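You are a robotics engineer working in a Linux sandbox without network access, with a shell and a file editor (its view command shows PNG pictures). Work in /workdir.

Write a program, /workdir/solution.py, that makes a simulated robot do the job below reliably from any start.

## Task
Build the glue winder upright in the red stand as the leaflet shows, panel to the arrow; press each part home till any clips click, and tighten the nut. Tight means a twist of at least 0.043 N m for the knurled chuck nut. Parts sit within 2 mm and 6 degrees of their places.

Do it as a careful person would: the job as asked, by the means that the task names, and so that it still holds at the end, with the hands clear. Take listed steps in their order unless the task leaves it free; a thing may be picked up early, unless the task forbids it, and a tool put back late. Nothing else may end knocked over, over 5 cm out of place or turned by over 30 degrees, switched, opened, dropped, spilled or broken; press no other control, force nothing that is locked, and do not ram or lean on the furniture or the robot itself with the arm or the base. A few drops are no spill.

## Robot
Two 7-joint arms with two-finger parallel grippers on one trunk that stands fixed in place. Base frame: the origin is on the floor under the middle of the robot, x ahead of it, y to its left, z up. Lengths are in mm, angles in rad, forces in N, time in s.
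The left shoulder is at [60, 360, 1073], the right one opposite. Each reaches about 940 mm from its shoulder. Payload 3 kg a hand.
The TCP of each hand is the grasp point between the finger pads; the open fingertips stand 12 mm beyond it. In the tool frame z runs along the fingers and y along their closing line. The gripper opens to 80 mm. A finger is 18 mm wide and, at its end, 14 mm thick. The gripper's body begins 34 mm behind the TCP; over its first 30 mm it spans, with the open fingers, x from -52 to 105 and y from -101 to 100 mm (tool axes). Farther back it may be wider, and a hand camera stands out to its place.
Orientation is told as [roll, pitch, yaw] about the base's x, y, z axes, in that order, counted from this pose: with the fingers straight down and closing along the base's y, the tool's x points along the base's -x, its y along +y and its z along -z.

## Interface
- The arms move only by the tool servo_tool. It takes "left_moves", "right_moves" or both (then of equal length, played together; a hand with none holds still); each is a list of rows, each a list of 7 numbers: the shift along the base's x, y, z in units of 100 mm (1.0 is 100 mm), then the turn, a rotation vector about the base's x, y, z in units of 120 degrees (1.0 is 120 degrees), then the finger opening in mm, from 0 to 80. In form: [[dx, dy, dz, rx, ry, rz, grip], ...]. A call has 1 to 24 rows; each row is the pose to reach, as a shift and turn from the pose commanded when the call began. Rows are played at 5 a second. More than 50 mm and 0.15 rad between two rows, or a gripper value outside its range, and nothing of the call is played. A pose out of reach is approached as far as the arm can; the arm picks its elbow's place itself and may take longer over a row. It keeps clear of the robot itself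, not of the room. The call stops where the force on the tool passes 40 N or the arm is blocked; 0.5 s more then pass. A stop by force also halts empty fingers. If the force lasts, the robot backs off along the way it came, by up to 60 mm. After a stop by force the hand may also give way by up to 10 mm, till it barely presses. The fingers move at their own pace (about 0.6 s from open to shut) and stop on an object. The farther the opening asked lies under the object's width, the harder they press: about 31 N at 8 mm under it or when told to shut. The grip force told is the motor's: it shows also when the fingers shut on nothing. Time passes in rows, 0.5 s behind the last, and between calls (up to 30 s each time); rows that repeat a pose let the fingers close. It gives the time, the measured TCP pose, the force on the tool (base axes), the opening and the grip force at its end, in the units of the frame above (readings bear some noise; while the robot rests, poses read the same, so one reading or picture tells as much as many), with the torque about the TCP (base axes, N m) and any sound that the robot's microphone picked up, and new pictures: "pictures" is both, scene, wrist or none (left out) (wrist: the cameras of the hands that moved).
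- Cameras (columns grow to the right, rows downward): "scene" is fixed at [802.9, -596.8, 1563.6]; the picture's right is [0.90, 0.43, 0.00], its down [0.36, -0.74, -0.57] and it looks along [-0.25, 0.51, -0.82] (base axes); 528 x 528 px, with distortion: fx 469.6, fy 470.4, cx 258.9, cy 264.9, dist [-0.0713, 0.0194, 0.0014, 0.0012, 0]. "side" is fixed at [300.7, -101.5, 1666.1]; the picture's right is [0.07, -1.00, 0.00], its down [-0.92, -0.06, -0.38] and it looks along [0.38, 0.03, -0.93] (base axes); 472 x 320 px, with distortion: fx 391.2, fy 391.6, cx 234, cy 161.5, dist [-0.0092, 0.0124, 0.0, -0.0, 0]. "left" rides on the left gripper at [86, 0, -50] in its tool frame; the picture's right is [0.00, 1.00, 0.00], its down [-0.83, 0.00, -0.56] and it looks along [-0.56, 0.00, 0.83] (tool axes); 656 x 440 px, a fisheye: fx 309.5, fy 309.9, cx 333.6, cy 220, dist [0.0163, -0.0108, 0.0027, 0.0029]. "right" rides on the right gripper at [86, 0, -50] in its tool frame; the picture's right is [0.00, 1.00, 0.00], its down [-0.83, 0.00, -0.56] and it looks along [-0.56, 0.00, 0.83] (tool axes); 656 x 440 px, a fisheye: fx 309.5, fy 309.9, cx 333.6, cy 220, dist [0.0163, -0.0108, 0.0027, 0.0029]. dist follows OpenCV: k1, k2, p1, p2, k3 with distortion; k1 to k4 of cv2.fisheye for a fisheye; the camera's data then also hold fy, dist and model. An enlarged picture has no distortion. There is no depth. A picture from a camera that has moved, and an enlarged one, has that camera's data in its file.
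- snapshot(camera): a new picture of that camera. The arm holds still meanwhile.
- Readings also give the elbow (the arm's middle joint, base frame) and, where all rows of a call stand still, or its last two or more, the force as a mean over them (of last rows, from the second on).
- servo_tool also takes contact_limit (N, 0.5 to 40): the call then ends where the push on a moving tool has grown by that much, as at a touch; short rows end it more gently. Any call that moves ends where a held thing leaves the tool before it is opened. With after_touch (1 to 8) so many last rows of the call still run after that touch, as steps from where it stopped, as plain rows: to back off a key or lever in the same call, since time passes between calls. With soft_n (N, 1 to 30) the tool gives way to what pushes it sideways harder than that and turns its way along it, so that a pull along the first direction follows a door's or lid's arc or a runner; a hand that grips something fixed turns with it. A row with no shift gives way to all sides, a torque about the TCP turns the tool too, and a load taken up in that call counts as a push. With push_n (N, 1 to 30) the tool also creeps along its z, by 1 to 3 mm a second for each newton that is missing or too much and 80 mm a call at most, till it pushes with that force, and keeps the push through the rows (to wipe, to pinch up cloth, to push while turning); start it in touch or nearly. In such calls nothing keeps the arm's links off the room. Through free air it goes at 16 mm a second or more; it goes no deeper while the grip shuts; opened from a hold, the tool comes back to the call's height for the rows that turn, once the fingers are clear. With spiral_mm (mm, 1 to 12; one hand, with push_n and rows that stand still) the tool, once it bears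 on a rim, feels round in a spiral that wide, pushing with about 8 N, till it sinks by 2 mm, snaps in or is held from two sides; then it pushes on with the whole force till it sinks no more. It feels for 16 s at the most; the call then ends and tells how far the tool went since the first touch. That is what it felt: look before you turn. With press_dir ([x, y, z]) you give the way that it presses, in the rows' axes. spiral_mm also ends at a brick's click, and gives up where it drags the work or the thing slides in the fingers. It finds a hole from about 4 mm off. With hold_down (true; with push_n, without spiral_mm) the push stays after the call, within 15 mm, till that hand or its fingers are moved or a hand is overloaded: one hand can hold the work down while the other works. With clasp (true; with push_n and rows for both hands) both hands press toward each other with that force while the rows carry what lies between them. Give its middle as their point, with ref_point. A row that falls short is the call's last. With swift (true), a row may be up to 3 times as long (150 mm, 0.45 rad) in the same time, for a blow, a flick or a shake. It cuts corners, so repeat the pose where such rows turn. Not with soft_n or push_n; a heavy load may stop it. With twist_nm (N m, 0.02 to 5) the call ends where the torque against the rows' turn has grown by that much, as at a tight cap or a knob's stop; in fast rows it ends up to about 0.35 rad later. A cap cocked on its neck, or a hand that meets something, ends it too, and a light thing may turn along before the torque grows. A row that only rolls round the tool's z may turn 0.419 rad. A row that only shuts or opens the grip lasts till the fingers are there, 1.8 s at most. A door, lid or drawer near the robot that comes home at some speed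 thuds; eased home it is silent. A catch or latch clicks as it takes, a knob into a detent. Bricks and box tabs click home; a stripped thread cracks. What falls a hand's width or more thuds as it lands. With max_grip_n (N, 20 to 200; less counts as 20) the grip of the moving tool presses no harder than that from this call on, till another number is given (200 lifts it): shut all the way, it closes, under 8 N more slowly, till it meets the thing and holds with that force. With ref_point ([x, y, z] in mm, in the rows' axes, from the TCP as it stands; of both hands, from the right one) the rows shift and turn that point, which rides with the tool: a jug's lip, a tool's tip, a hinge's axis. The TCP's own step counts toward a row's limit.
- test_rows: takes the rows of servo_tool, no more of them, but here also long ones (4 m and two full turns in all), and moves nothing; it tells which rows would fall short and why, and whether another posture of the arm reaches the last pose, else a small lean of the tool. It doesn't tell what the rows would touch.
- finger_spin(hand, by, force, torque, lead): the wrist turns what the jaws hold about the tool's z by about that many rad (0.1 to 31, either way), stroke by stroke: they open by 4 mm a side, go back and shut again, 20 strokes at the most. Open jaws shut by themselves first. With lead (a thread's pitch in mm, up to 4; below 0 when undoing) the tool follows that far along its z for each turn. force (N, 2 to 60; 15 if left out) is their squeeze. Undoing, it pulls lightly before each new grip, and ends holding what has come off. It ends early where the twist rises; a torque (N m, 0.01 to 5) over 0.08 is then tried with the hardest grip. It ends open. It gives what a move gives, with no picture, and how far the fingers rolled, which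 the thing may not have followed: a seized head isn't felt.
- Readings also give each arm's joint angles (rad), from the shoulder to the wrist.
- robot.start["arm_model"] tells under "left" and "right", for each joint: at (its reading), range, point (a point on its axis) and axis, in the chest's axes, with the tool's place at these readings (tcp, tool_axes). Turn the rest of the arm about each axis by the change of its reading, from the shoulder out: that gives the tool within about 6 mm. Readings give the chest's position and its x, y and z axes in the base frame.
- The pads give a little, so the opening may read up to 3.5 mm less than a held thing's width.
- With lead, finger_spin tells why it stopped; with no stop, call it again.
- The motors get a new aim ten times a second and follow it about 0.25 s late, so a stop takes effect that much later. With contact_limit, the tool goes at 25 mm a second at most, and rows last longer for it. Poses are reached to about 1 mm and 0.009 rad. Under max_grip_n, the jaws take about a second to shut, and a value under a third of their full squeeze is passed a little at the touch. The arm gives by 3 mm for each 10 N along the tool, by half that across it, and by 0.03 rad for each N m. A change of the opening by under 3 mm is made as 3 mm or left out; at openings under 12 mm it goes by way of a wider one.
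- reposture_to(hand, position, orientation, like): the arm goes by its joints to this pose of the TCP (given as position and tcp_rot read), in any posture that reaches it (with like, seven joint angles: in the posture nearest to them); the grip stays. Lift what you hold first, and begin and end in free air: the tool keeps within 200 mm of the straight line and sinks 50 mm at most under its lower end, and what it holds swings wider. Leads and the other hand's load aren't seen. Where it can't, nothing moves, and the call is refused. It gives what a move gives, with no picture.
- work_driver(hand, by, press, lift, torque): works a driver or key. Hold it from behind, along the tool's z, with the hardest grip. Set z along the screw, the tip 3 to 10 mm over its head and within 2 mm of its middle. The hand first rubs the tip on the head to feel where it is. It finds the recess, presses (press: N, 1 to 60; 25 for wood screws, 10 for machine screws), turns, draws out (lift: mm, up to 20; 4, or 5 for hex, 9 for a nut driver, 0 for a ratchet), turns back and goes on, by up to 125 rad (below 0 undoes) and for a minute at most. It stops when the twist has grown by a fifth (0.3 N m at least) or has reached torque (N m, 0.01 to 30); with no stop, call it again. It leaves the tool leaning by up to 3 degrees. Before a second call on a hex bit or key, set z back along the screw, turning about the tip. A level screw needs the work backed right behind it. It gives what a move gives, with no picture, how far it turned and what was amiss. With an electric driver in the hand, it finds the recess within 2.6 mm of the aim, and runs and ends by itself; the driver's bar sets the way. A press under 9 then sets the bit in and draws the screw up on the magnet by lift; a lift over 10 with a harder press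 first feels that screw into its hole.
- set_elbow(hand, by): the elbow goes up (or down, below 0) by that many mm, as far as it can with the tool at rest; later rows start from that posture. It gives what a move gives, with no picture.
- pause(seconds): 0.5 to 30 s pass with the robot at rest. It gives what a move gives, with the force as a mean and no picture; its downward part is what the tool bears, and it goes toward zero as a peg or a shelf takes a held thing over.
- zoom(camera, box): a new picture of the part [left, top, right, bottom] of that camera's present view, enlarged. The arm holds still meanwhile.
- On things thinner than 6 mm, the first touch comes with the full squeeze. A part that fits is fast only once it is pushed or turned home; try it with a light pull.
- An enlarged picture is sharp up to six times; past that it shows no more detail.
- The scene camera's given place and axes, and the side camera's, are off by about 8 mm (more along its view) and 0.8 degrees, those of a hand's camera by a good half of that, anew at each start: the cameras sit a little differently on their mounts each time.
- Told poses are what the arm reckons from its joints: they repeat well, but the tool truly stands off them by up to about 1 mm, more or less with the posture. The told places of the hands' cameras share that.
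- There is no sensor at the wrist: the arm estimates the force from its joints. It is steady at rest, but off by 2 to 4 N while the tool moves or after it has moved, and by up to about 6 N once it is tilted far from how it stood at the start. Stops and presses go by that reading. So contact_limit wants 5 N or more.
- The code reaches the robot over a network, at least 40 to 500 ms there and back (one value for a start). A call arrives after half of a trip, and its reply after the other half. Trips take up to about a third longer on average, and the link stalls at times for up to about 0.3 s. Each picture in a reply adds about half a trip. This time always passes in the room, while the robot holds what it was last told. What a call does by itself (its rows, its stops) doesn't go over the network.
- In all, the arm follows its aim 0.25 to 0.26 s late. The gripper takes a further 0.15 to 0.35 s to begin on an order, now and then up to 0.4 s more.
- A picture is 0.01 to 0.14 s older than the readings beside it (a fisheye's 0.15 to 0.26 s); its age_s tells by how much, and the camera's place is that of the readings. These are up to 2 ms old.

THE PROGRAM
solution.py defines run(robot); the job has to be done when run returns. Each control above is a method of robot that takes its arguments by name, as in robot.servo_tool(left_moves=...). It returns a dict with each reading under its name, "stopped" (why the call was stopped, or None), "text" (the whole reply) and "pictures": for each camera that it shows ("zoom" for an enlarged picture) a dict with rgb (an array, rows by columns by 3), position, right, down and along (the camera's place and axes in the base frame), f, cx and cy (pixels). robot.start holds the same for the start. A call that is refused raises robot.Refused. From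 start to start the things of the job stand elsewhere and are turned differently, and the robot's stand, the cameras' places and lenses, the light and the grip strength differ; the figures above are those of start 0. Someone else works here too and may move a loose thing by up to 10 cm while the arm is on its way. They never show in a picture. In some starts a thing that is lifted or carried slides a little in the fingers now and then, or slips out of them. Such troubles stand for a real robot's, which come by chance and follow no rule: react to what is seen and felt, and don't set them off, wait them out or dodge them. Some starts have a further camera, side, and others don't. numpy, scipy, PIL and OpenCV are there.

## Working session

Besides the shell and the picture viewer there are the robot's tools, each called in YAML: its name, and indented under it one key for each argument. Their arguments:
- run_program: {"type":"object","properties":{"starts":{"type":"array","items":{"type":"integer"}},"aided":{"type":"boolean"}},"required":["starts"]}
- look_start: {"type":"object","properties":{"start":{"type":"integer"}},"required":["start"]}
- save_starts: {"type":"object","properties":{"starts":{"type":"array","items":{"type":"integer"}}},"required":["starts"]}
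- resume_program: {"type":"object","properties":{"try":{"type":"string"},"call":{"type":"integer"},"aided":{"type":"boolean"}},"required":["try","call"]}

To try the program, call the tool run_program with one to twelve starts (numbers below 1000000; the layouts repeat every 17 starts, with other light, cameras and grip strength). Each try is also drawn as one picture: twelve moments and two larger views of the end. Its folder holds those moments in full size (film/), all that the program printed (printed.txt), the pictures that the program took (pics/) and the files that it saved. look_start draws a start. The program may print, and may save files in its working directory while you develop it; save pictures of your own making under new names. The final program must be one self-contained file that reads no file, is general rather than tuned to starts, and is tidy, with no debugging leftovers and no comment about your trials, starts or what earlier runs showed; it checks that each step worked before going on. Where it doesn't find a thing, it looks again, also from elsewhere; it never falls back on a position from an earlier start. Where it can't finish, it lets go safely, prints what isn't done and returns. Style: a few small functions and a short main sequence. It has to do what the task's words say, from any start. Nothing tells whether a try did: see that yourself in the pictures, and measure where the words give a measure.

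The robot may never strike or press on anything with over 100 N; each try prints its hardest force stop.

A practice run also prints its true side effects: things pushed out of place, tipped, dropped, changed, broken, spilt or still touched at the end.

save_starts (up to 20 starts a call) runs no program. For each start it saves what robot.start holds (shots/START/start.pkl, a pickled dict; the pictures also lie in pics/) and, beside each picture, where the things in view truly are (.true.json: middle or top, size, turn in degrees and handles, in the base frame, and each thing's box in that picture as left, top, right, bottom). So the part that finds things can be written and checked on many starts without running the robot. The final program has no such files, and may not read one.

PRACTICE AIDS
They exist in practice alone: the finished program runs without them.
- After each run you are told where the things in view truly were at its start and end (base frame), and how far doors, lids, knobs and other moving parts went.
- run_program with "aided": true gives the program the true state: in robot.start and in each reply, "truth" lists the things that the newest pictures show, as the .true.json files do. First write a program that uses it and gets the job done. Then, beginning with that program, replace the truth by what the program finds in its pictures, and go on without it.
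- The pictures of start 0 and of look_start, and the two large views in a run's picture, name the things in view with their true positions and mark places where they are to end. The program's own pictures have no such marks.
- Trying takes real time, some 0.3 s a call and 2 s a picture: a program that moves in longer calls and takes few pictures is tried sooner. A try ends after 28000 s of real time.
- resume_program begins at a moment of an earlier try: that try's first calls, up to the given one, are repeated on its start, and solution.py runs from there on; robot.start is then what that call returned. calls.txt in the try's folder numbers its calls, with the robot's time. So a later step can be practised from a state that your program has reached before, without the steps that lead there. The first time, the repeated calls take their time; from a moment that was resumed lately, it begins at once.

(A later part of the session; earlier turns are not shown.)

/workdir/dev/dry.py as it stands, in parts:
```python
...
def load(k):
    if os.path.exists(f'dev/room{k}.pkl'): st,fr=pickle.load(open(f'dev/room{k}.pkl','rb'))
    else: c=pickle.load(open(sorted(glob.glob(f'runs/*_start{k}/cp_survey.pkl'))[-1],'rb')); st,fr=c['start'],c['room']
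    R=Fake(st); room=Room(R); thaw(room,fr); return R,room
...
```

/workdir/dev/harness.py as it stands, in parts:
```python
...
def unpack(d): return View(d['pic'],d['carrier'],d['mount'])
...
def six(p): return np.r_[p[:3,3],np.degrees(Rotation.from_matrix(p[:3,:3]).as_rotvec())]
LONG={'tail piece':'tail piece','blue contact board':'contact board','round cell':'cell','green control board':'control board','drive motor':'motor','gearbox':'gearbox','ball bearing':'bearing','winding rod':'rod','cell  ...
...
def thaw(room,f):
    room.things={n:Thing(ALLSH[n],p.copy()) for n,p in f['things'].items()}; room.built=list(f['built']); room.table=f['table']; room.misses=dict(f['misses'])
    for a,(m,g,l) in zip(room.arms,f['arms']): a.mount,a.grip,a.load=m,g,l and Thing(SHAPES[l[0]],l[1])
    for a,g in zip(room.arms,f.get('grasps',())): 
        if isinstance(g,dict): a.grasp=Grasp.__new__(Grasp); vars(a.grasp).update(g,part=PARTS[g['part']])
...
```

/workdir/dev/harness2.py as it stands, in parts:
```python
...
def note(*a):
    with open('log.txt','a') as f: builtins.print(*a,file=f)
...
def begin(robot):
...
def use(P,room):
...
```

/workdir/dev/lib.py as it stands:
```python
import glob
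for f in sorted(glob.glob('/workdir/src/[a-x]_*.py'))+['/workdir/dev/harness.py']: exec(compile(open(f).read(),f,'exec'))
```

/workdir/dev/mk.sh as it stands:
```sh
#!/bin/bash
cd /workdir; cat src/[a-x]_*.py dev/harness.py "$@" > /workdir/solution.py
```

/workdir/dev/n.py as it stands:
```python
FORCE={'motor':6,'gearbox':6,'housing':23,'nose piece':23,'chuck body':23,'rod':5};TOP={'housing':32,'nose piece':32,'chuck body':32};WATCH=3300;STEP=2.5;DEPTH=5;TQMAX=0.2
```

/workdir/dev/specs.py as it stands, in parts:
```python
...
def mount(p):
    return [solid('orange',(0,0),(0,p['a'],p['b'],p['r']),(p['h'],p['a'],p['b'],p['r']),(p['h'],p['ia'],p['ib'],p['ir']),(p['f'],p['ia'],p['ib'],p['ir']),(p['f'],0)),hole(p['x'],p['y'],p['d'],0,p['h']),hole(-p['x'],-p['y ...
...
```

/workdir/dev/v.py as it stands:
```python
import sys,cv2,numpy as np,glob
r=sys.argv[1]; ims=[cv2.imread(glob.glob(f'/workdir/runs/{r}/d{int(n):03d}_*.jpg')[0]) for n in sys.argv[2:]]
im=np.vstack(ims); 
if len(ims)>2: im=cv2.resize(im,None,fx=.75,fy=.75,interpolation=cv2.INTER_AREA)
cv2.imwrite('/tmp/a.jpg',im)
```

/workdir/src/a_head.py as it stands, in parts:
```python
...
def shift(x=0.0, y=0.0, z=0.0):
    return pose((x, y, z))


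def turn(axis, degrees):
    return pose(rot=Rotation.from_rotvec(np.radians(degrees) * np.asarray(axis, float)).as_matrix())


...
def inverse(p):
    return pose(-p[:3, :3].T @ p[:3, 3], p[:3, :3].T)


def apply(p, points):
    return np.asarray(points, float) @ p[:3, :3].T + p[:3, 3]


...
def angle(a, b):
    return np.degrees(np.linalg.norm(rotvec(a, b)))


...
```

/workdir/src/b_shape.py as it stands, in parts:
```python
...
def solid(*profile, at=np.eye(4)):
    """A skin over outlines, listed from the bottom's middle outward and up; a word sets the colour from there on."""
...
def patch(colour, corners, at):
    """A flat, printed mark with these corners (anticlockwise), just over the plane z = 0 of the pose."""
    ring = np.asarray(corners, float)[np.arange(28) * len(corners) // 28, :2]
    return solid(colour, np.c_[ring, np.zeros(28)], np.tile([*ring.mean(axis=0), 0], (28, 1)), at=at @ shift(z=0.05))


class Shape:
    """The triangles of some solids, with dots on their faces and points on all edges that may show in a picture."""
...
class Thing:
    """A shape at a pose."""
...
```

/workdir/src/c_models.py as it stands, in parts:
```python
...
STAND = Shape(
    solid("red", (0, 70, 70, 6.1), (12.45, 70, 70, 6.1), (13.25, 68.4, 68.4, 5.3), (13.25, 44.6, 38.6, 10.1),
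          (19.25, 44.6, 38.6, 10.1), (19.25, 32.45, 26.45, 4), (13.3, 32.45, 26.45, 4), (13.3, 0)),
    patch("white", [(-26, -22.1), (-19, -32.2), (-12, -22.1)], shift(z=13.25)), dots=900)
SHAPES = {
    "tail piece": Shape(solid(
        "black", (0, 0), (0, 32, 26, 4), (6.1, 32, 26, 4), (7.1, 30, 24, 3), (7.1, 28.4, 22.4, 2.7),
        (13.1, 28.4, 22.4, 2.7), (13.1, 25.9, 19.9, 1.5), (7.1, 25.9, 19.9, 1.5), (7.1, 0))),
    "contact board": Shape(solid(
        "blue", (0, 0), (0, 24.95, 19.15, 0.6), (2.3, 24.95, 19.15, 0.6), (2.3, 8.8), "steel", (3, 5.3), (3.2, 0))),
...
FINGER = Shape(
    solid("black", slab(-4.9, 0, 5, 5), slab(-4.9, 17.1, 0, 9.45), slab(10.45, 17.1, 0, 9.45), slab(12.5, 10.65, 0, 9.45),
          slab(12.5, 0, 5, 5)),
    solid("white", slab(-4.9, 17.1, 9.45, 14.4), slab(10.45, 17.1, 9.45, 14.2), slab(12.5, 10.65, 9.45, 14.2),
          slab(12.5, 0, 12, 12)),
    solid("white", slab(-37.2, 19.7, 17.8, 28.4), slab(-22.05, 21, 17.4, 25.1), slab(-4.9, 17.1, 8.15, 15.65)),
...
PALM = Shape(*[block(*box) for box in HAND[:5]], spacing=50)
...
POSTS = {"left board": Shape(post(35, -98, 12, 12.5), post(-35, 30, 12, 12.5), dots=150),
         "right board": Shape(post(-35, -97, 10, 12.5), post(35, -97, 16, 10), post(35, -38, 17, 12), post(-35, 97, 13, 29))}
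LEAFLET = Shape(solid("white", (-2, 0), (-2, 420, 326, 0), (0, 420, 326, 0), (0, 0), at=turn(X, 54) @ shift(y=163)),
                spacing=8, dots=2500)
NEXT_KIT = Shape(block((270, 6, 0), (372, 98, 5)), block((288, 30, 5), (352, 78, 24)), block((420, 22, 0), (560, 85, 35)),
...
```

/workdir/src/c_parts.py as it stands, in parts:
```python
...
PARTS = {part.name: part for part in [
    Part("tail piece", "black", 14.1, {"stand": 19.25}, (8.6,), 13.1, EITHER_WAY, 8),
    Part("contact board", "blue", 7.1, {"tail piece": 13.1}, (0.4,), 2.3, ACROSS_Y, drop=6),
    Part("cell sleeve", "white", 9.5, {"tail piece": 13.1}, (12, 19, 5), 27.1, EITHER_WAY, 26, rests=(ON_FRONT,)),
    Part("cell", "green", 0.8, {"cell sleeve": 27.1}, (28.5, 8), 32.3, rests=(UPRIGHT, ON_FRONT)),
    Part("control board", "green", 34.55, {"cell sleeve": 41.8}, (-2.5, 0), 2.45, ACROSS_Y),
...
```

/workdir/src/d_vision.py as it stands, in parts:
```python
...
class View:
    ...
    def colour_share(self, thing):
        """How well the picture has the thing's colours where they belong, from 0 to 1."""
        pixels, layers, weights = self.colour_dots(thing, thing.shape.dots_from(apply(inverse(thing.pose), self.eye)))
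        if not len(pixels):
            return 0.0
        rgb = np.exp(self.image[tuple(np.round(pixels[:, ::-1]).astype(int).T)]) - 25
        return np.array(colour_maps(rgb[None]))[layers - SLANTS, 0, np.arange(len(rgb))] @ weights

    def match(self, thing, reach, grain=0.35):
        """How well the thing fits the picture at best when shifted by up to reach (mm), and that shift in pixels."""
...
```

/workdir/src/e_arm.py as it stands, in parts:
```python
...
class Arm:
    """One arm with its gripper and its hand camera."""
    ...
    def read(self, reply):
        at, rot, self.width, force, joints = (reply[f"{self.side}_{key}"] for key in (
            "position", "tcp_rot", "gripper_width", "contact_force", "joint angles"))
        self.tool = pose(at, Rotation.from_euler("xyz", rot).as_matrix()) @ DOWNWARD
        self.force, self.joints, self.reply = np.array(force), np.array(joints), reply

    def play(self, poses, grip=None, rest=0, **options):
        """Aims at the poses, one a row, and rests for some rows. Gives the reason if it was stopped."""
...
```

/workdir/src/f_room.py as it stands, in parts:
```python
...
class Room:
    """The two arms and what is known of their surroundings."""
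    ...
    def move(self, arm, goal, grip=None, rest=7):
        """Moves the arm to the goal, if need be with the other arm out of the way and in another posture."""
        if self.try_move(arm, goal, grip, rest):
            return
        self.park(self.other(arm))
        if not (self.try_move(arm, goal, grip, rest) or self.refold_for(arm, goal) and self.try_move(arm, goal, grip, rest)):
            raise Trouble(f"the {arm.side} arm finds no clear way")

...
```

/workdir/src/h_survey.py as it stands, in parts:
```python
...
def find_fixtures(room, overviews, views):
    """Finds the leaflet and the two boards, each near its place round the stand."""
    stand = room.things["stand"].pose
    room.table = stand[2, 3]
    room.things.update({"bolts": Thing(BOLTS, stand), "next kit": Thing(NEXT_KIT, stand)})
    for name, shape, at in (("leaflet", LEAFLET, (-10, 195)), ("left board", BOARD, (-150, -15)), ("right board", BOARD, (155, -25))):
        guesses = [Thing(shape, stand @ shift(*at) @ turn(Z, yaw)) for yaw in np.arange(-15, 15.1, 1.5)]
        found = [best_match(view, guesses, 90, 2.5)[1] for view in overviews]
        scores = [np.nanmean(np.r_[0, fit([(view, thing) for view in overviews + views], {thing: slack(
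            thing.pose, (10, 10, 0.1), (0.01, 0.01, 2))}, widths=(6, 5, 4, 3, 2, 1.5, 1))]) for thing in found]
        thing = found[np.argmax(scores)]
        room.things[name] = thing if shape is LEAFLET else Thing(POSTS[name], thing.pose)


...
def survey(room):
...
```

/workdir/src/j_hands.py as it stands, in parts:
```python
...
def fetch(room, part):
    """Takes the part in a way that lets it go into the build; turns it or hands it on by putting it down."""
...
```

View /tmp/a.jpg

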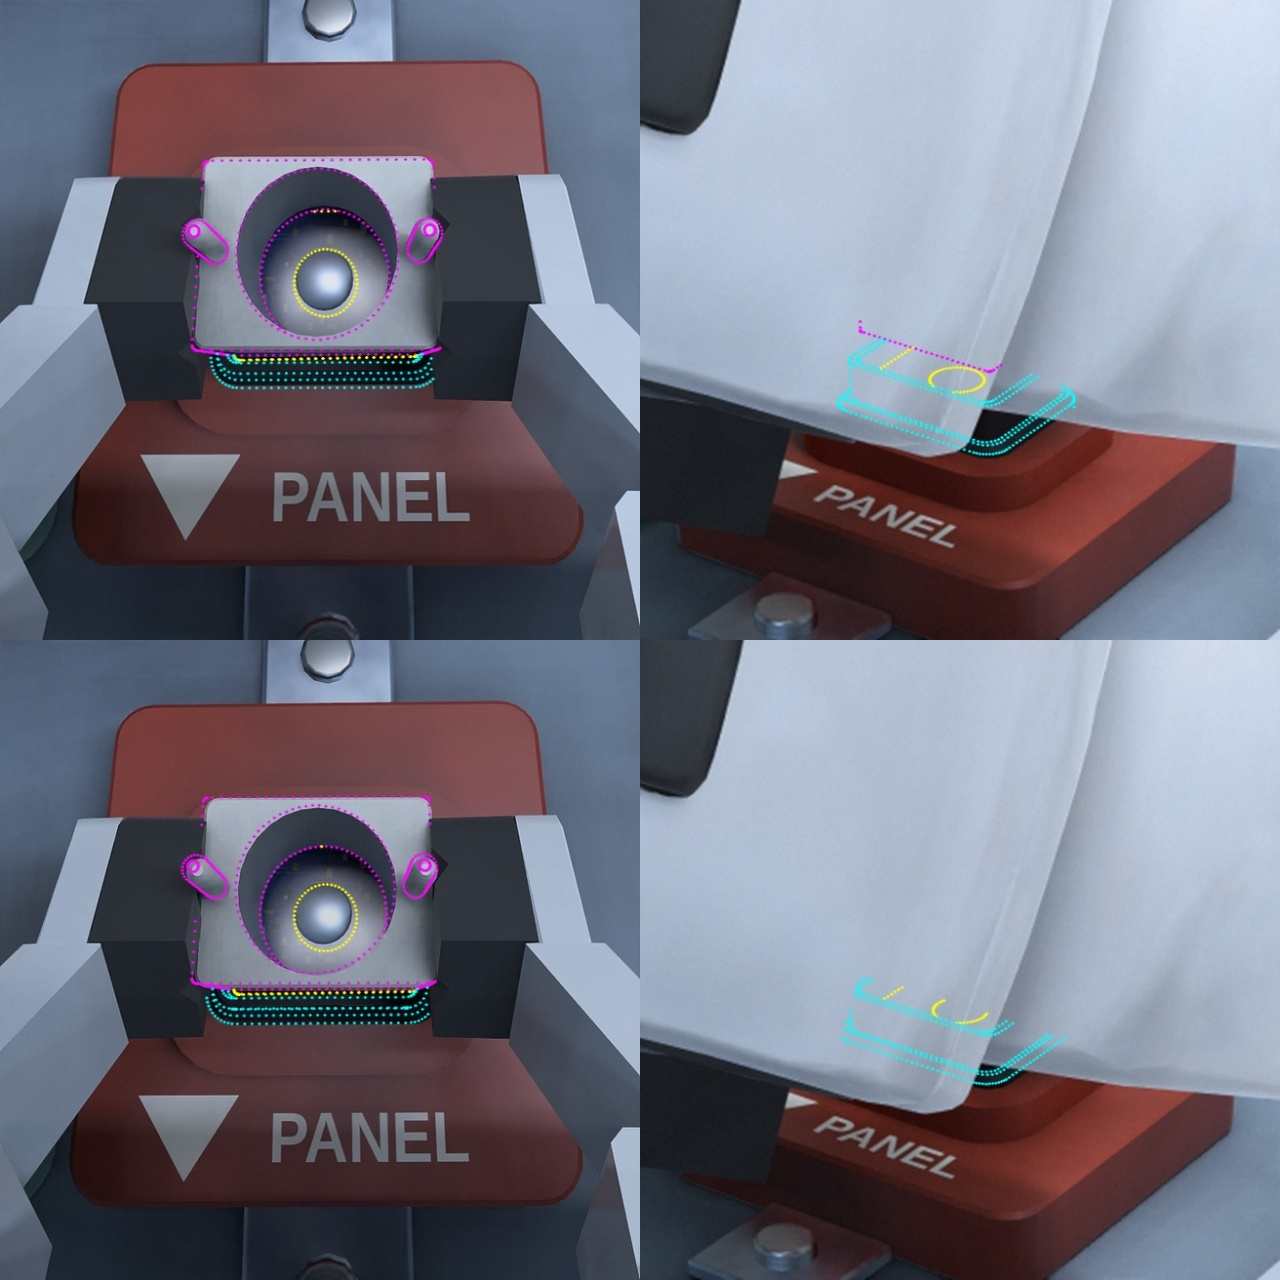

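```bash
cd /workdir; cat > dev/e9.py <<'E'
def run(robot):
    P,room,c=begin(robot); use(P,room)
    c=pickle.load(open('/workdir/runs/029_start37/cp_motor.pkl','rb')); thaw(room,c['room'])
    p0=Arm.play
    def p1(s,poses,*a,**k):
        r=p0(s,poses,*a,**k)
        note('play',s.side,len(poses),'off',(s.tool-s.aim)[:3,3],'%.1f'%angle(s.tool,s.aim),s.joints,'|'.join(l for l in s.reply['text'].split('\n') if not re.match(r'(left_|right_|chest|t:|truth)',l) and l.strip())[:600]); return r
    Arm.play=p1
    for a,aim in zip(room.arms,c['room']['aims']): room.move(a,shift(z=20)@aim)
    note(list(P.last)); note(P.last['text'])
    m=fetch(room,PARTS['gearbox'])
    a=m.arm
    o=robot.test_rows(left_moves=[[0,0,.3,0,0,0,20],[6,0,.3,0,0,0,20]]); note(o)
    a.play([shift(x=40*i,z=100)@a.aim if i>2 else shift(z=33*(i+1))@a.aim for i in range(3)]+[shift(x=45*i,z=100)@a.aim for i in range(1,15)],rest=3)
    a.play([shift(x=-40)@a.aim],rest=3)
E
echo "WATCH=400;STEP=2.5;DEPTH=5" > dev/n.py; dev/mk.sh dev/harness2.py dev/n.py dev/e9.py
```

```text
(no output)
```

run_program:
  starts: [37]
  aided: true

```text
start 37: the program ran to its end; ended at 41 s after 15 calls; force stops 0; side effects: gr gears is still touched; picture: runs/030_start37/film.png
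truly, at the start (base frame, mm): tail piece middle [623.0, 192.0, 747.0], turned 74.0 degrees; blue contact board middle [433.0, 8.0, 754.0], turned -45.0 degrees; round cell middle [594.0, -248.0, 757.0], turned 26.0 degrees; green control board middle [474.0, 148.0, 754.0], turned -45.0 degrees; drive motor middle [455.0, 205.0, 751.0], turned 24.0 degrees; gearbox middle [357.0, 135.0, 761.0], turned -142.0 degrees; ball bearing middle [595.0, -154.0, 755.0], turned -45.0 degrees; collet middle [360.0, -42.0, 746.0], turned 24.0 degrees; winding rod middle [733.0, -17.0, 792.0], turned -45.0 degrees; cell sleeve middle [513.0, 4.0, 750.0], turned -36.0 degrees; motor mount middle [394.0, -71.0, 747.0], turned -41.0 degrees; tool housing middle [508.0, -63.0, 753.0], turned -56.0 degrees; nose piece middle [645.0, -204.0, 756.0], turned -45.0 degrees; chuck body middle [478.0, -157.0, 746.0], turned 120.0 degrees; knurled chuck nut middle [876.0, -24.0, 748.0], turned 10.0 degrees; leaflet middle [790.0, 236.0, 873.0], turned -49.0 degrees
truly, at the end (base frame, mm): tail piece middle [623.0, 192.0, 747.0], turned 74.0 degrees; blue contact board middle [433.0, 8.0, 754.0], turned -45.0 degrees; round cell middle [594.0, -248.0, 757.0], turned 26.0 degrees; green control board middle [474.0, 148.0, 754.0], turned -45.0 degrees; drive motor middle [455.0, 205.0, 751.0], turned 24.0 degrees; gearbox middle [795.0, 136.0, 883.0], turned -142.0 degrees; ball bearing middle [595.0, -154.0, 755.0], turned -45.0 degrees; collet middle [360.0, -42.0, 746.0], turned 24.0 degrees; winding rod middle [733.0, -17.0, 792.0], turned -45.0 degrees; cell sleeve middle [513.0, 4.0, 750.0], turned -36.0 degrees; motor mount middle [394.0, -71.0, 747.0], turned -41.0 degrees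; tool housing middle [508.0, -63.0, 753.0], turned -56.0 degrees; nose piece middle [645.0, -204.0, 756.0], turned -45.0 degrees; chuck body middle [478.0, -157.0, 746.0], turned 120.0 degrees; knurled chuck nut middle [876.0, -24.0, 748.0], turned 10.0 degrees; leaflet middle [805.0, 239.0, 873.0], turned -47.0 degrees
truly, parts that move: door lever turns from 0 (shut) to 40 (open) degrees: -0 at the start, -0 to -0 on the way, -0 at the end
```

```bash
cd /workdir; cat runs/030_start37/log.txt | cut -c1-800
```

```text
play left 9 off [-0.2 -0.3 -0.4] 0.2 [ 0.36  0.55  0.24  1.86 -0.18  0.76 -0.09] left joints allow a turn about the tool's z of: [4.014, -2.793]
play left 14 off [ 0.06  0.25 -0.5 ] 0.3 [-0.18 -0.48 -0.15  2.48 -0.07  1.13 -0.29] left joints allow a turn about the tool's z of: [4.189, -3.316]
play right 9 off [-0.09 -0.15 -0.11] 0.2 [ 0.42  0.    0.44  2.46 -0.28  0.56  1.1 ] right joints allow a turn about the tool's z of: [0.873, -4.712]
['stopped', 'text', 't', 'left_position', 'left_tcp_rot', 'left_contact_force', 'left_mean force', 'left_ft_torque', 'left_gripper_width', 'left_finger_force', 'left_joint angles', 'left_elbow', 'right_position', 'right_tcp_rot', 'right_contact_force', 'right_mean force', 'right_ft_torque', 'right_gripper_width', 'right_finger_force', 'right_joint angles', 'right_elbow', "right joints allow a turn about the tool's z of", 'chest position', 'chest axes', 'truth', 'pictures']
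t: 12.0
left_position: [436.7, 495.2, 1095.7]
left_tcp_rot: [-0.002, 0.002, -0.004]
left_contact_force: [-2.0, 1.1, -0.8]
left_mean force: [-2.01, 1.1, -0.82]
left_ft_torque: [0.04, -0.02, 0.23]
left_gripper_width: 18.7
left_finger_force: 0.0
left_joint angles: [-0.176, -0.478, -0.154, 2.482, -0.075, 1.134, -0.284]
left_elbow: [-13.9, 360.0, 1391.1]
right_position: [393.3, 10.9, 944.6]
right_tcp_rot: [-0.002, -0.195, -0.009]
right_contact_force: [-0.6, 0.6, 1.0]
right_mean force: [-0.55, 0.96, 1.18]
right_ft_torque: [-0.06, -0.02, 0.0]
right_gripper_width: 80.0
right_finger_force: 0.0
right_joint angles: [0.421, 0.003, 0.44, 2.464, -0.284, 0.565, 1.101]
right_elbow: [115.0, -296.9, 1388.9]
right joints allow a turn about the tool's z of: [0.873, -4.712]
chest position: [0.1, -0.1, 1072.9]
chest axes: [[1.0, 0.0, 0.0], [0.0, 1.0, 0.0], [0.0, 0.0, 1.0]]
gearbox left 0/0 last []
play right 13 off [-0.61 -0.08  0.8 ] 0.3 [ 0.06 -0.51 -0.37  2.48 -0.19  1.15 -0.19] right joints allow a turn about the tool's z of: [2.443, -4.189]
play left 12 off [-0.3   0.79 -0.19] 0.2 [ 0.27  0.15  0.32  2.79 -0.23  0.21  0.59] left joints allow a turn about the tool's z of: [4.887, -2.443]
play left 8 off [0.19 0.7  0.01] 0.1 [ 0.45  0.15  0.17  2.8  -0.1   0.2   1.38] left joints allow a turn about the tool's z of: [5.76, -1.571]
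 measure gearbox True moved [-0.07  0.28 -0.07] 0.1 [356.84 135.7  739.17   0.    -0.    37.74] low -1.36 vs truth [-0.16  0.7  -0.13] yaw -142.0 tilt 0.0
gearbox left 0/0 last []
play left 15 off [0.56 0.2  0.08] 0.3 [ 0.55  0.34  0.04  2.75 -0.2   0.05  1.45] left joints allow a turn about the tool's z of: [5.934, -1.571]
    home_in [0.56 0.2  2.08] [-1.3 -0.3 -0.8] None
play left 3 off [ 0.64  0.2  -0.15] 0.3 [ 0.58  0.35  0.02  2.75 -0.21  0.04  1.46] left joints allow a turn about the tool's z of: [5.934, -1.571]
    home_in [ 0.36  0.1  -0.22] [-1.3 -0.9  0.6] None
play left 1 off [ 0.64  0.3  -0.25] 0.3 [ 0.58  0.35  0.02  2.75 -0.21  0.04  1.46] left joints allow a turn about the tool's z of: [5.934, -1.571]
  width 14.9 of 14.9 42.7
play left 4 off [ 0.04  0.3  -0.95] 0.3 [ 0.54  0.27  0.06  2.77 -0.18  0.1   1.44] left joints allow a turn about the tool's z of: [5.76, -1.571]
{'stopped': None, 'text': 'left hand would fall short: row 2 (row 2: the arm is stretched; short by 124.0 mm and 0.0 rad; no clear posture reaches the last pose from here)', 'left hand would fall short': 'row 2 (row 2: the arm is stretched; short by 124.0 mm and 0.0 rad; no clear posture reaches the last pose from here)', 'truth': [{'name': 'tail piece', 'centre': [623.0, 192.0, 747.0], 'size': [32.0, 26.0, 14.0], 'yaw': 74.0, 'tilt': 0, 'foot_top_z': [740.0, 754.0]}, {'name': 'blue contact board', 'centre': [433.0, 8.0, 754.0], 'size': [25.0, 19.0, 3.0], 'yaw': -45.0, 'tilt': 0, 'foot_top_z': [753.0, 756.0]}, {'name': 'round cell', 'centre': [594.0, -248.0, 757.0], 'size': [16.0, 16.0, 34.0], 'yaw': 26.0, 'tilt': 0, 'foot_top_z': [740.0, 774.0]}, {'name': 'green control board', 'centre': 
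play left 17 off [-151.26    0.6    -0.45] 0.2 [ 0.26  1.29  0.06  0.49 -0.06  1.36  0.95] left hand out of reach, approached as far as the arm can: row 14 (row 14: the arm is stretched; short by 16.0 mm and 0.0 rad)|left joints allow a turn about the tool's z of: [4.712, -1.047]
play left 1 off [-151.16    0.6    -0.65] 0.1 [ 0.25  0.94  0.07  1.12 -0.06  1.08  0.98] left joints allow a turn about the tool's z of: [4.887, -1.222]
```

```bash
cd /workdir; python3 dev/v.py 029_start35 536 587; ls runs/029_start35/film | tail -4; tail -12 runs/029_start35/calls.txt
```

```text
08_656s.png
09_811s.png
10_1120s.png
11_1202s.png
587 1181.8 s zoom
588 1186.8 s servo_tool
589 1190.2 s servo_tool
590 1191.9 s servo_tool
591 1193.2 s servo_tool
592 1194.5 s servo_tool
593 1195.6 s servo_tool
594 1196.7 s servo_tool
595 1197.8 s servo_tool
596 1198.9 s servo_tool
597 1200.0 s servo_tool
598 1201.5 s servo_tool
```

View /tmp/a.jpg

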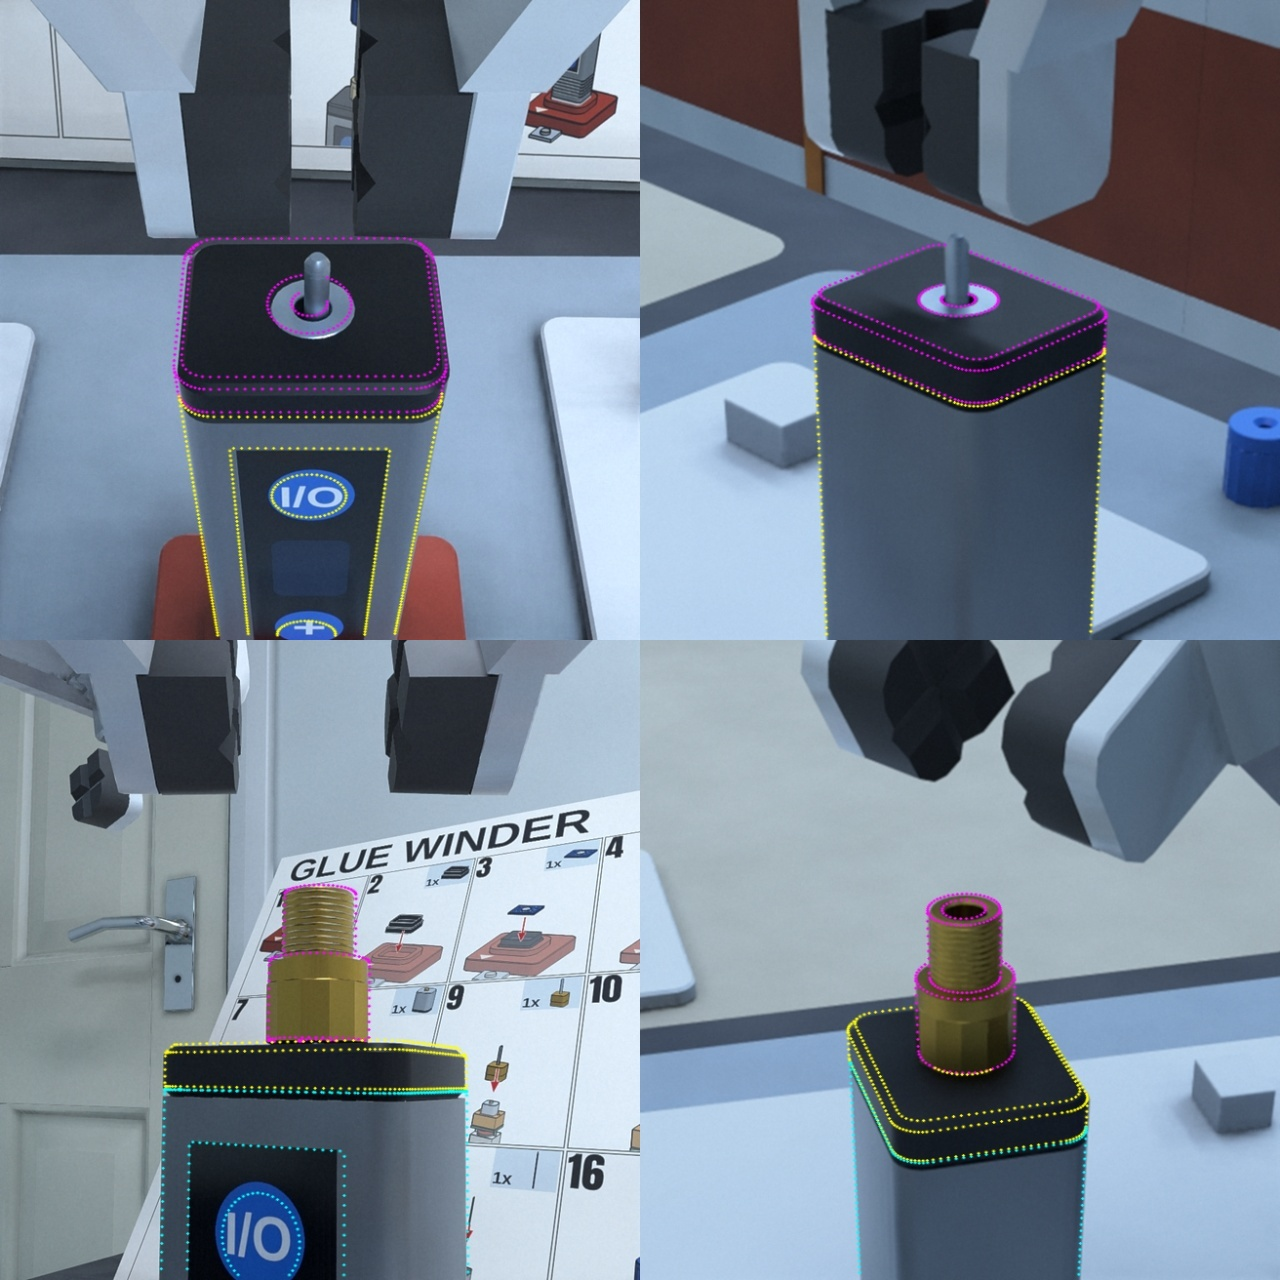

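```bash
cd /workdir; cat > dev/tiles.py <<'E'
import os; os.environ['OPENBLAS_NUM_THREADS']='1'
exec(open('/workdir/dev/lib.py').read()); cv2.setNumThreads(1)
import types
def tiles(f):
    o=pickle.load(open(f,'rb')); room=Room(types.SimpleNamespace(start=o['start'])); thaw(room,o['room'])
    return room,[unpack(v) for v in o['views']],o['truth']
E
cat > /tmp/t.py <<'E'
exec(open('/workdir/dev/tiles.py').read())
room,views,T=tiles('runs/029_start21/tiles.pkl')
for n in PARTS:
    if n in T: print(n,T[n]['size'],T[n]['foot_top_z'],(SHAPES[n].high-SHAPES[n].low).round(1))
L=room.things['leaflet'].pose; print(six(inverse(room.things['stand'].pose)@L),apply(inverse(L),T['motor mount']['centre']),apply(inverse(L),T['leaflet']['centre']))
for f in sorted(glob.glob('runs/029_*/tiles.pkl')):
    room,views,T=tiles(f); L=room.things['leaflet'].pose; print(f,six(inverse(room.things['stand'].pose)@L)[[0,1,5]],apply(inverse(L),T['leaflet']['centre']),max(apply(inverse(L),T[n]['centre'])[1] for n in PARTS if n in T))
E
timeout 100 python3 /tmp/t.py; cat dev/fitdims.py | head -50
```

```text
tail piece [32.0, 26.0, 14.0] [740.0, 754.0] [32.  26.  13.1]
contact board [25.0, 19.0, 3.0] [753.0, 756.0] [25.  19.2  3.2]
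cell sleeve [25.0, 19.0, 42.0] [740.0, 759.0] [25.  18.8 41.8]
cell [16.0, 16.0, 34.0] [740.0, 774.0] [16.4 16.4 33.8]
control board [27.0, 19.0, 3.0] [753.0, 756.0] [26.6 19.4  2.8]
motor mount [27.0, 19.0, 14.0] [740.0, 754.0] [26.4 19.2 13.9]
motor [15.0, 12.0, 23.0] [740.0, 763.0] [15.4 12.  22.8]
gearbox [19.0, 15.0, 43.0] [740.0, 783.0] [18.4 14.9 43.4]
bearing [13.0, 13.0, 5.0] [753.0, 758.0] [12.7 12.7  5.2]
housing [32.0, 26.0, 90.0] [740.0, 766.0] [32.  26.3 90. ]
nose piece [32.0, 26.0, 11.0] [750.0, 761.0] [32.  26.  10.9]
chuck body [13.0, 13.0, 19.0] [738.0, 754.0] [12.6 12.6 18.7]
collet [6.0, 6.0, 13.0] [745.0, 758.0] [ 6.3  6.3 13.2]
rod [2.0, 2.0, 94.0] [745.0, 839.0] [ 1.9  1.9 94.2]
nut [16.0, 16.0, 16.0] [740.0, 756.0] [16.  16.  15.6]
[ -6.53 150.     0.25   0.    -0.    -0.02] [-116.39    9.14    7.56] [  3.5  139.49 133.68]
runs/029_start0/tiles.pkl [-14.57 150.16  -0.03] [  0.74 115.95 133.94] -25.194035531792224
runs/029_start19/tiles.pkl [-11.28 193.42   0.34] [ -4.9   94.23 133.77] -45.91228703053082
runs/029_start21/tiles.pkl [ -6.53 150.    -0.02] [  3.5  139.49 133.68] 9.144807667030818
runs/029_start26/tiles.pkl [-30.68 205.3    7.39] [ -5.17  94.9  133.19] -50.85192447364045
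runs/029_start35/tiles.pkl [-12.06 188.31  -3.51] [ -3.95  95.01 132.96] -58.30736694962707
runs/029_start37/tiles.pkl [-26.13 206.48  -3.89] [ -3.75  93.49 132.87] -12.52208428265942
# offline: joint fit of dimensions, poses and camera mounts
import pickle, sys, time
exec(open('/workdir/src/a_head.py').read()); exec(open('/workdir/src/b_shape.py').read())
np.set_printoptions(precision=3,suppress=True,linewidth=170)
def camT(z):
    R=np.c_[z['right'],z['down'],z['along']]; u,_,v=np.linalg.svd(R); return pose(z['position'],u@v)
def feat(rgb):
    im=np.log(rgb.astype(np.float32)+25)
    return cv2.GaussianBlur(im,(0,0),1.0)
def proj(z,T,P):
    q=apply(inverse(T),P); return q[:,:2]/q[:,2:]*z['f']+(z['cx'],z['cy'])
def peaks(im,u,n,R,step=1.0,K=4):
    t=np.arange(-R-1,R+2)*step; tg=np.c_[-n[:,1],n[:,0]]; pr=0
    for s in (-2,0,2):
        m=(u[:,None]+t[None,:,None]*n[:,None]+s*step*tg[:,None]).astype(np.float32)
        pr=pr+cv2.remap(im,m[...,0],m[...,1],cv2.INTER_LINEAR,borderMode=cv2.BORDER_REPLICATE)/3
    g=np.linalg.norm(pr[:,2:]-pr[:,:-2],axis=2)
    a,b,c=g[:,:-2],g[:,1:-1],g[:,2:]
    pk=np.where((b>=a)&(b>c),b,0); off=t[2:-2]+step*np.clip(0.5*(a-c)/np.minimum(a-2*b+c,-1e-9),-.5,.5)
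    idx=np.argsort(-pk,axis=1)[:,:K]
    return np.take_along_axis(off,idx,1),np.take_along_axis(pk,idx,1)
def draw(z,T,sh,P,scale=1,img=None,col=(255,0,255)):
    im=z['rgb'].copy() if img is None else img
    if scale!=1 and img is None: im=cv2.resize(im,None,fx=scale,fy=scale,interpolation=cv2.INTER_CUBIC)
    ids,rim=sh.edges_from(apply(inverse(P),T[:3,3])); u=(proj(z,T,apply(P,sh.points[ids]))+.5)*scale-.5
    for p,r in zip(u,rim): cv2.circle(im,(int(p[0]*16),int(p[1]*16)),16,col if r else (255,255,0),-1,cv2.LINE_AA,4)
    return im
def sheet(ims,out,cols=3,size=560):
    ims=[cv2.resize(i,(size,size),interpolation=cv2.INTER_AREA) for i in ims]
    while len(ims)%cols: ims.append(np.zeros_like(ims[0]))
    cv2.imwrite(out,np.vstack([np.hstack(ims[i:i+cols]) for i in range(0,len(ims),cols)])[...,::-1])
class DShape(Shape):
    def _sample(s,edges,spacing):
        s.E=np.array([[e[0],e[1]] for e in edges]); Shape._sample(s,edges,spacing)
        count=np.ceil(np.linalg.norm(s.E[:,1]-s.E[:,0],axis=1)/spacing).astype(int); s.edge=np.repeat(np.arange(len(count)),count)
        s.share=((np.arange(len(s.edge))-np.repeat(np.cumsum(count)-count,count)+.5)/count[s.edge])[:,None]
def dimjac(fn,p,keys,sh):
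    J=[]
    for k in keys:
        q=dict(p); q[k]+=1e-4; o=DShape(*fn(q),spacing=100)
        if o.E.shape!=sh.E.shape: J.append(np.zeros_like(sh.points)); continue
        d=(o.E-sh.E)[sh.edge]/1e-4; J.append(d[:,0]*(1-sh.share)+d[:,1]*sh.share)
    return np.array(J).reshape(len(keys),len(sh.points),3)
def normals2d(z,T,P,sh,ids):
    W=apply(P,sh.points[ids]); u=proj(z,T,W); t=proj(z,T,W+0.01*sh.tangents[ids]@P[:3,:3].T)-u
    return W,u,unit(np.c_[t[:,1],-t[:,0]]),np.linalg.norm(t,axis=1)
def best_shift(z,im,T,P,sh,R=80,ids=None):
    if ids is None: ids,rim=sh.edges_from(apply(inverse(P),T[:3,3]))
    W,u,n,l=normals2d(z,T,P,sh,ids); s=cv2.resize(im,None,fx=.5,fy=.5,interpolation=cv2.INTER_AREA); s=cv2.GaussianBlur(s,(0,0),1.2)
    gx,gy=cv2.Sobel(s,-1,1,0)/8,cv2.Sobel(s,-1,0,1)/8; r=R//2; acc=np.zeros((2*r+1,2*r+1))
```

```bash
cd /workdir; ls runs/029_start21/pics | head -30; cat dev/resurvey.py | head -40; python3 - <<'E'
import cv2,numpy as np,glob
fs=[sorted(glob.glob(f'/workdir/runs/029_start{k}/pics/*zoom*.png'))[:2] for k in (0,21,26)]
cv2.imwrite('/tmp/a.jpg',np.vstack([np.hstack([cv2.resize(cv2.imread(f[i]),(560,560))[::-1,::-1] for f in fs]) for i in (0,1)]))
E
```

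```text
000_left.json
000_left.png
000_right.json
000_right.png
000_scene.json
000_scene.png
000_side.json
000_side.png
002_zoom.json
002_zoom.png
005_zoom.json
005_zoom.png
007_zoom.json
007_zoom.png
010_zoom.json
010_zoom.png
014_zoom.json
014_zoom.png
017_zoom.json
017_zoom.png
019_zoom.json
019_zoom.png
022_zoom.json
022_zoom.png
026_zoom.json
026_zoom.png
028_zoom.json
028_zoom.png
032_zoom.json
032_zoom.png
import os; os.environ['OPENBLAS_NUM_THREADS']='1'
exec(open('/workdir/dev/lib.py').read()); cv2.setNumThreads(1)
import types, glob, json
def pics(run):
    c=pickle.load(open(f'runs/{run}/cp_survey.pkl','rb')); room=Room(types.SimpleNamespace(start=c['start'])); nominal={a.side:a.mount for a in room.arms}; thaw(room,c['room'])
    out=[]
    for f in sorted(glob.glob(f'runs/{run}/pics/*zoom.png')):
        j=json.load(open(f[:-3]+'json'))
        if 'position' not in j: continue
        out.append((f,j))
    return room,nominal,out
if __name__=='__main__':
    room,nom,out=pics(sys.argv[1])
    for f,j in out[:34]: print(f[-12:],np.round(j['position']),round(j['f']),{k:v for k,v in j.items() if k in('camera','box')})
```

View /tmp/a.jpg

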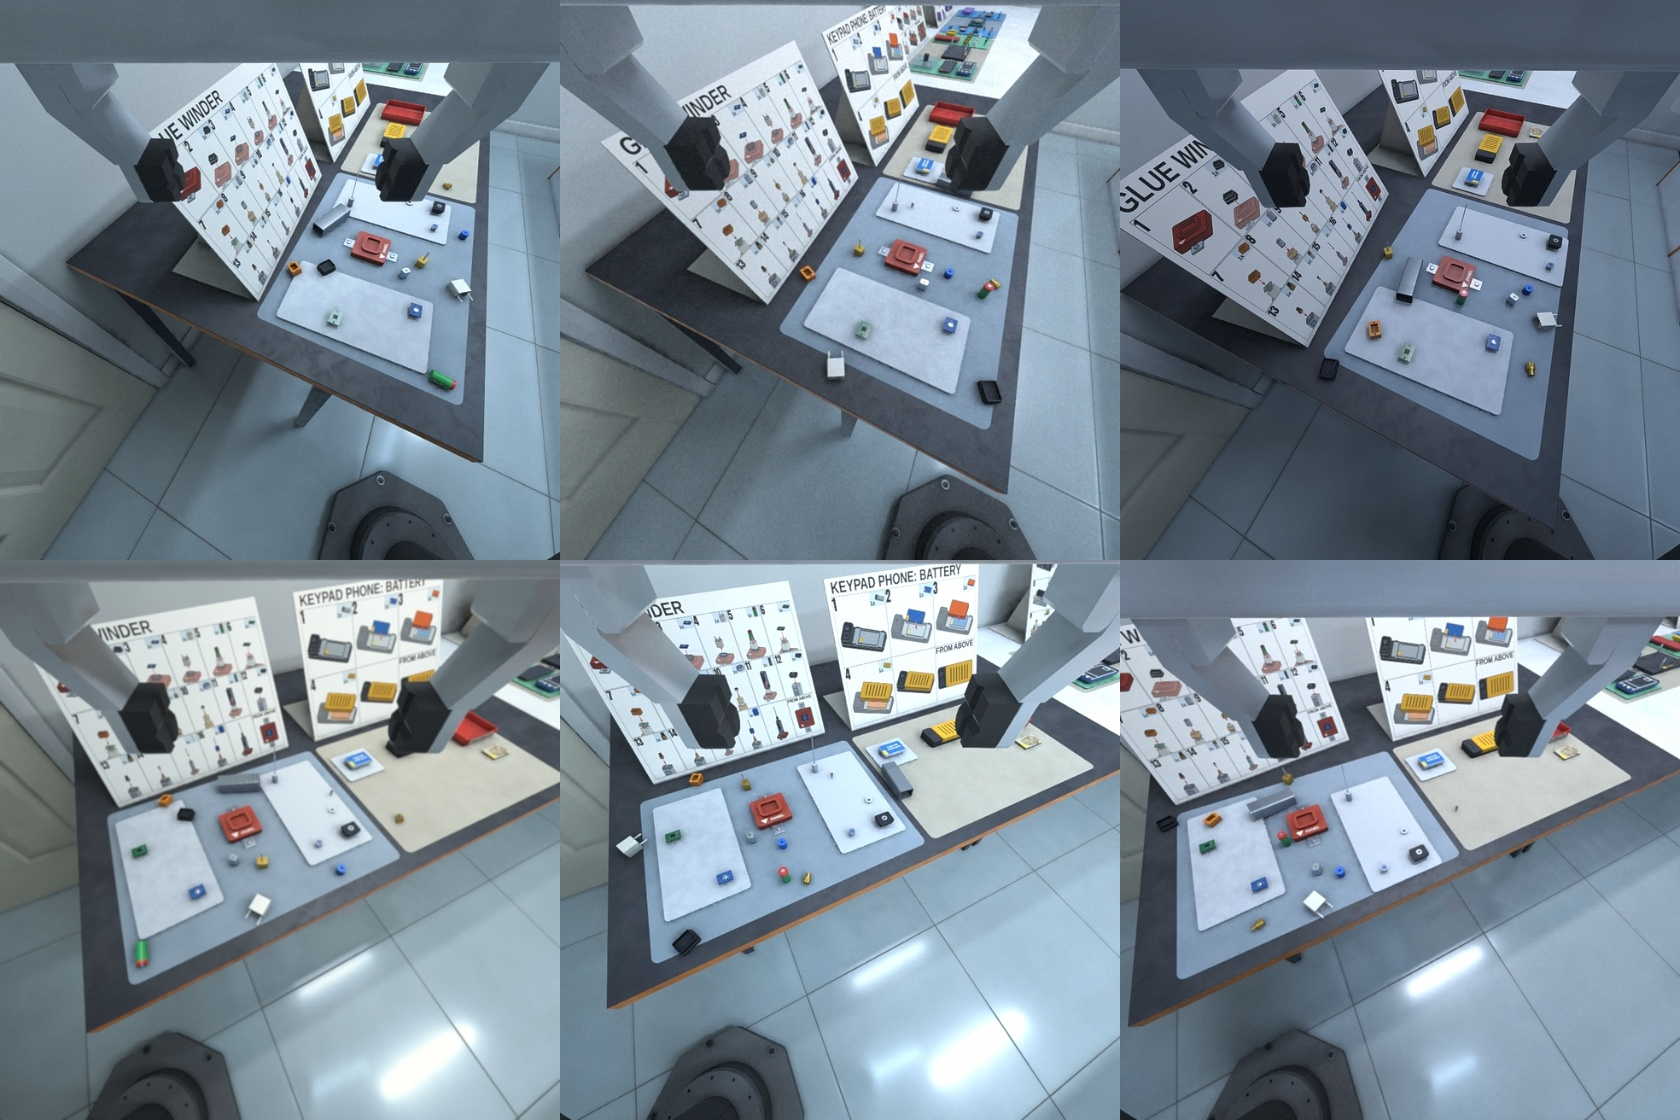

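```bash
cd /workdir; python3 - <<'E'
import pickle
o=pickle.load(open('runs/010_start21/survey.pkl','rb')); print({k:(type(v),len(v)) for k,v in o.items()})
E
sed -n 1,40p dev/det4.py | cut -c1-220
```

```text
exec(open('/workdir/dev/det2.py').read().split('for k in sys.argv')[0])
ims=[];labs=[]
for k in sys.argv[2:]:
    f=f'runs/010_start{k}/survey.pkl'; o=pickle.load(open(f,'rb')); S=res[f,'right'][1]
    def mk(s,d):
        v=unpack(d); v.mount.pose=res[f,s][0]; v.screens=[Thing(FINGER,v.carrier@turn(Z,a)@shift(y=40)) for a in(0,180)]+[Thing(PALM,v.carrier)]; return v
    views=[mk(s,d) for s,c,d in o['tiles']]; wide=[mk(s,d) for s,d in o['wide'][1::2]]
    room=Room(types.SimpleNamespace(start=o['start'])); room.things['stand']=Thing(STAND,S); find_fixtures(room,wide,views)
    for v in views: v.screens+=room.screens()
    part=PARTS[sys.argv[1]]
    for s,t in search(views,part.shape,part.colour,part.stances(False),744,room.on_table)[:2]:
        vs=[v for v in views if v.shows(t.dots).mean()>.6] or views; v=vs[0]; im=draw(v,[t]); u=655-v.pixels(t.middle)
        ims.append(cv2.warpAffine(im,np.array([[2,0,200-2*u[0]],[0,2,200-2*u[1]]]),(400,400))); labs.append('%s %.2f n%d %s'%(k,s,len(vs),apply(inverse(S),t.middle).round()))
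sheet(ims,'pics/crop.png',4,400,labs)Traceback (most recent call last):
  File "<stdin>", line 2, in <module>
TypeError: object of type 'int' has no len()
```

```bash
cd /workdir; python3 - <<'E'
def sub(p,a,b):
    s=open(p).read(); assert s.count(a)==1,(p,a,s.count(a)); open(p,'w').write(s.replace(a,b))
sub('src/c_models.py','''LEAFLET = Shape(solid("white", (-2, 0), (-2, 420, 326, 0), (0, 420, 326, 0), (0, 0), at=turn(X, 54) @ shift(y=163)),
                spacing=8, dots=2500)''','''LEAFLET = Shape(solid("any", (-2, 0), (-2, 420, 326, 0), (0, 420, 326, 0), (0, 0), at=turn(X, 54) @ shift(y=163)),
                patch("white", [(-210, 0), (210, 0), (210, 10), (-210, 10)], turn(X, 54)), spacing=8, dots=2500)''')
sub('src/h_survey.py','''        thing = found[np.argmax(scores)]
''','''        thing = found[np.argmax(np.multiply(scores, [sum(view.colour_share(each) for view in overviews) for each in found]))]
''')
E
cat >> dev/tiles.py <<'E'
CAL=pickle.load(open('/workdir/dev/cal1.pkl','rb'))
def old(k):
    f=f'runs/010_start{k}/survey.pkl'; o=pickle.load(open(f,'rb')); S=CAL[f,'right'][1]
    def mk(s,d):
        v=unpack(d); v.mount.pose=CAL[f,s][0]; v.screens=hand(v); return v
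    room=Room(types.SimpleNamespace(start=o['start'])); room.things['stand']=Thing(STAND,S)
    return room,[mk(s,d) for s,d in o['wide'][1::2]],[mk(s,d) for s,c,d in o['tiles']],{LONG.get(n,n):t for n,t in o['truth'].items()}
def hand(v): return [Thing(FINGER,v.carrier@turn(Z,a)@shift(y=40)) for a in(0,180)]+[Thing(PALM,v.carrier)]
OLD=(18,19,20,21,22,23,24,25,26,29,31,33)
E
cat > /tmp/t.py <<'E'
exec(open('/workdir/dev/tiles.py').read())
for k in OLD:
    room,wide,views,T=old(k); find_fixtures(room,wide,views); L=room.things['leaflet']; S=inverse(room.things['stand'].pose)
    print(k,six(S@L.pose)[[0,1,5]],apply(inverse(L.pose),T['leaflet']['centre']),[round(v.colour_share(L),2) for v in wide],[six(S@room.things[n].pose)[[0,1,5]] for n in POSTS],flush=True)
E
timeout 500 python3 /tmp/t.py
```

```text
18 [-16.59 188.47  -3.57] [  0.34  96.75 134.03] [np.float64(0.99), np.float64(0.99)] [array([-149.74,  -14.8 ,   -0.14]), array([135.27, -13.52,  -1.07])]
19 [-24.26 193.2    0.62] [  8.36  94.91 133.16] [np.float64(1.0), np.float64(0.92)] [array([-155.61,  -38.63,   -0.76]), array([149.29, -15.54,  -0.04])]
20 [-39.48 205.32  -4.27] [  9.9   95.79 132.61] [np.float64(1.0), np.float64(1.0)] [array([-150.42,  -15.33,    0.01]), array([149.26, -15.65,   0.04])]
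21 [  0.79 194.99   0.61] [ -3.46  94.92 132.91] [np.float64(0.99), np.float64(0.96)] [array([-150.24,  -15.8 ,    0.08]), array([159.43, -27.48,  -1.34])]
22 [  1.64 211.66  -4.31] [ -4.63  94.57 132.94] [np.float64(0.99), np.float64(0.73)] [array([-150.31,  -15.95,   -0.06]), array([149.69, -16.08,   0.12])]
23 [ -3.15 206.58  -1.77] [ 18.18  95.91 132.16] [np.float64(0.98), np.float64(0.99)] [array([-152.7 ,  -15.55,   -0.11]), array([173.6 , -48.84,  -0.58])]
24 [  5.52 173.03   0.93] [  6.01  95.46 133.17] [np.float64(1.0), np.float64(0.97)] [array([-140.14,  -42.57,    2.41]), array([174.08, -79.22,   2.99])]
25 [ 10.62 182.07  -5.95] [ -2.5   96.2  133.11] [np.float64(1.0), np.float64(1.0)] [array([-150.31,  -15.27,    0.14]), array([164.29,  14.52,   2.94])]
26 [-46.49 201.93   7.33] [  9.85  96.02 132.23] [np.float64(0.92), np.float64(0.99)] [array([-148.62,   -7.43,    2.98]), array([133.91, -72.5 ,  -0.32])]
29 [-11.66 197.68  11.62] [ -2.1   94.84 133.08] [np.float64(1.0), np.float64(0.99)] [array([-167.08,  -14.48,    7.98]), array([155.17, -21.27,  -4.39])]Traceback (most recent call last):
  File "/tmp/t.py", line 4, in <module>
    print(k,six(S@L.pose)[[0,1,5]],apply(inverse(L.pose),T['leaflet']['centre']),[round(v.colour_share(L),2) for v in wide],[six(S@room.things[n].pose)[[0,1,5]] for n in POSTS],flush=True)
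                                                         ~^^^^^^^^^^^
KeyError: 'leaflet'
```

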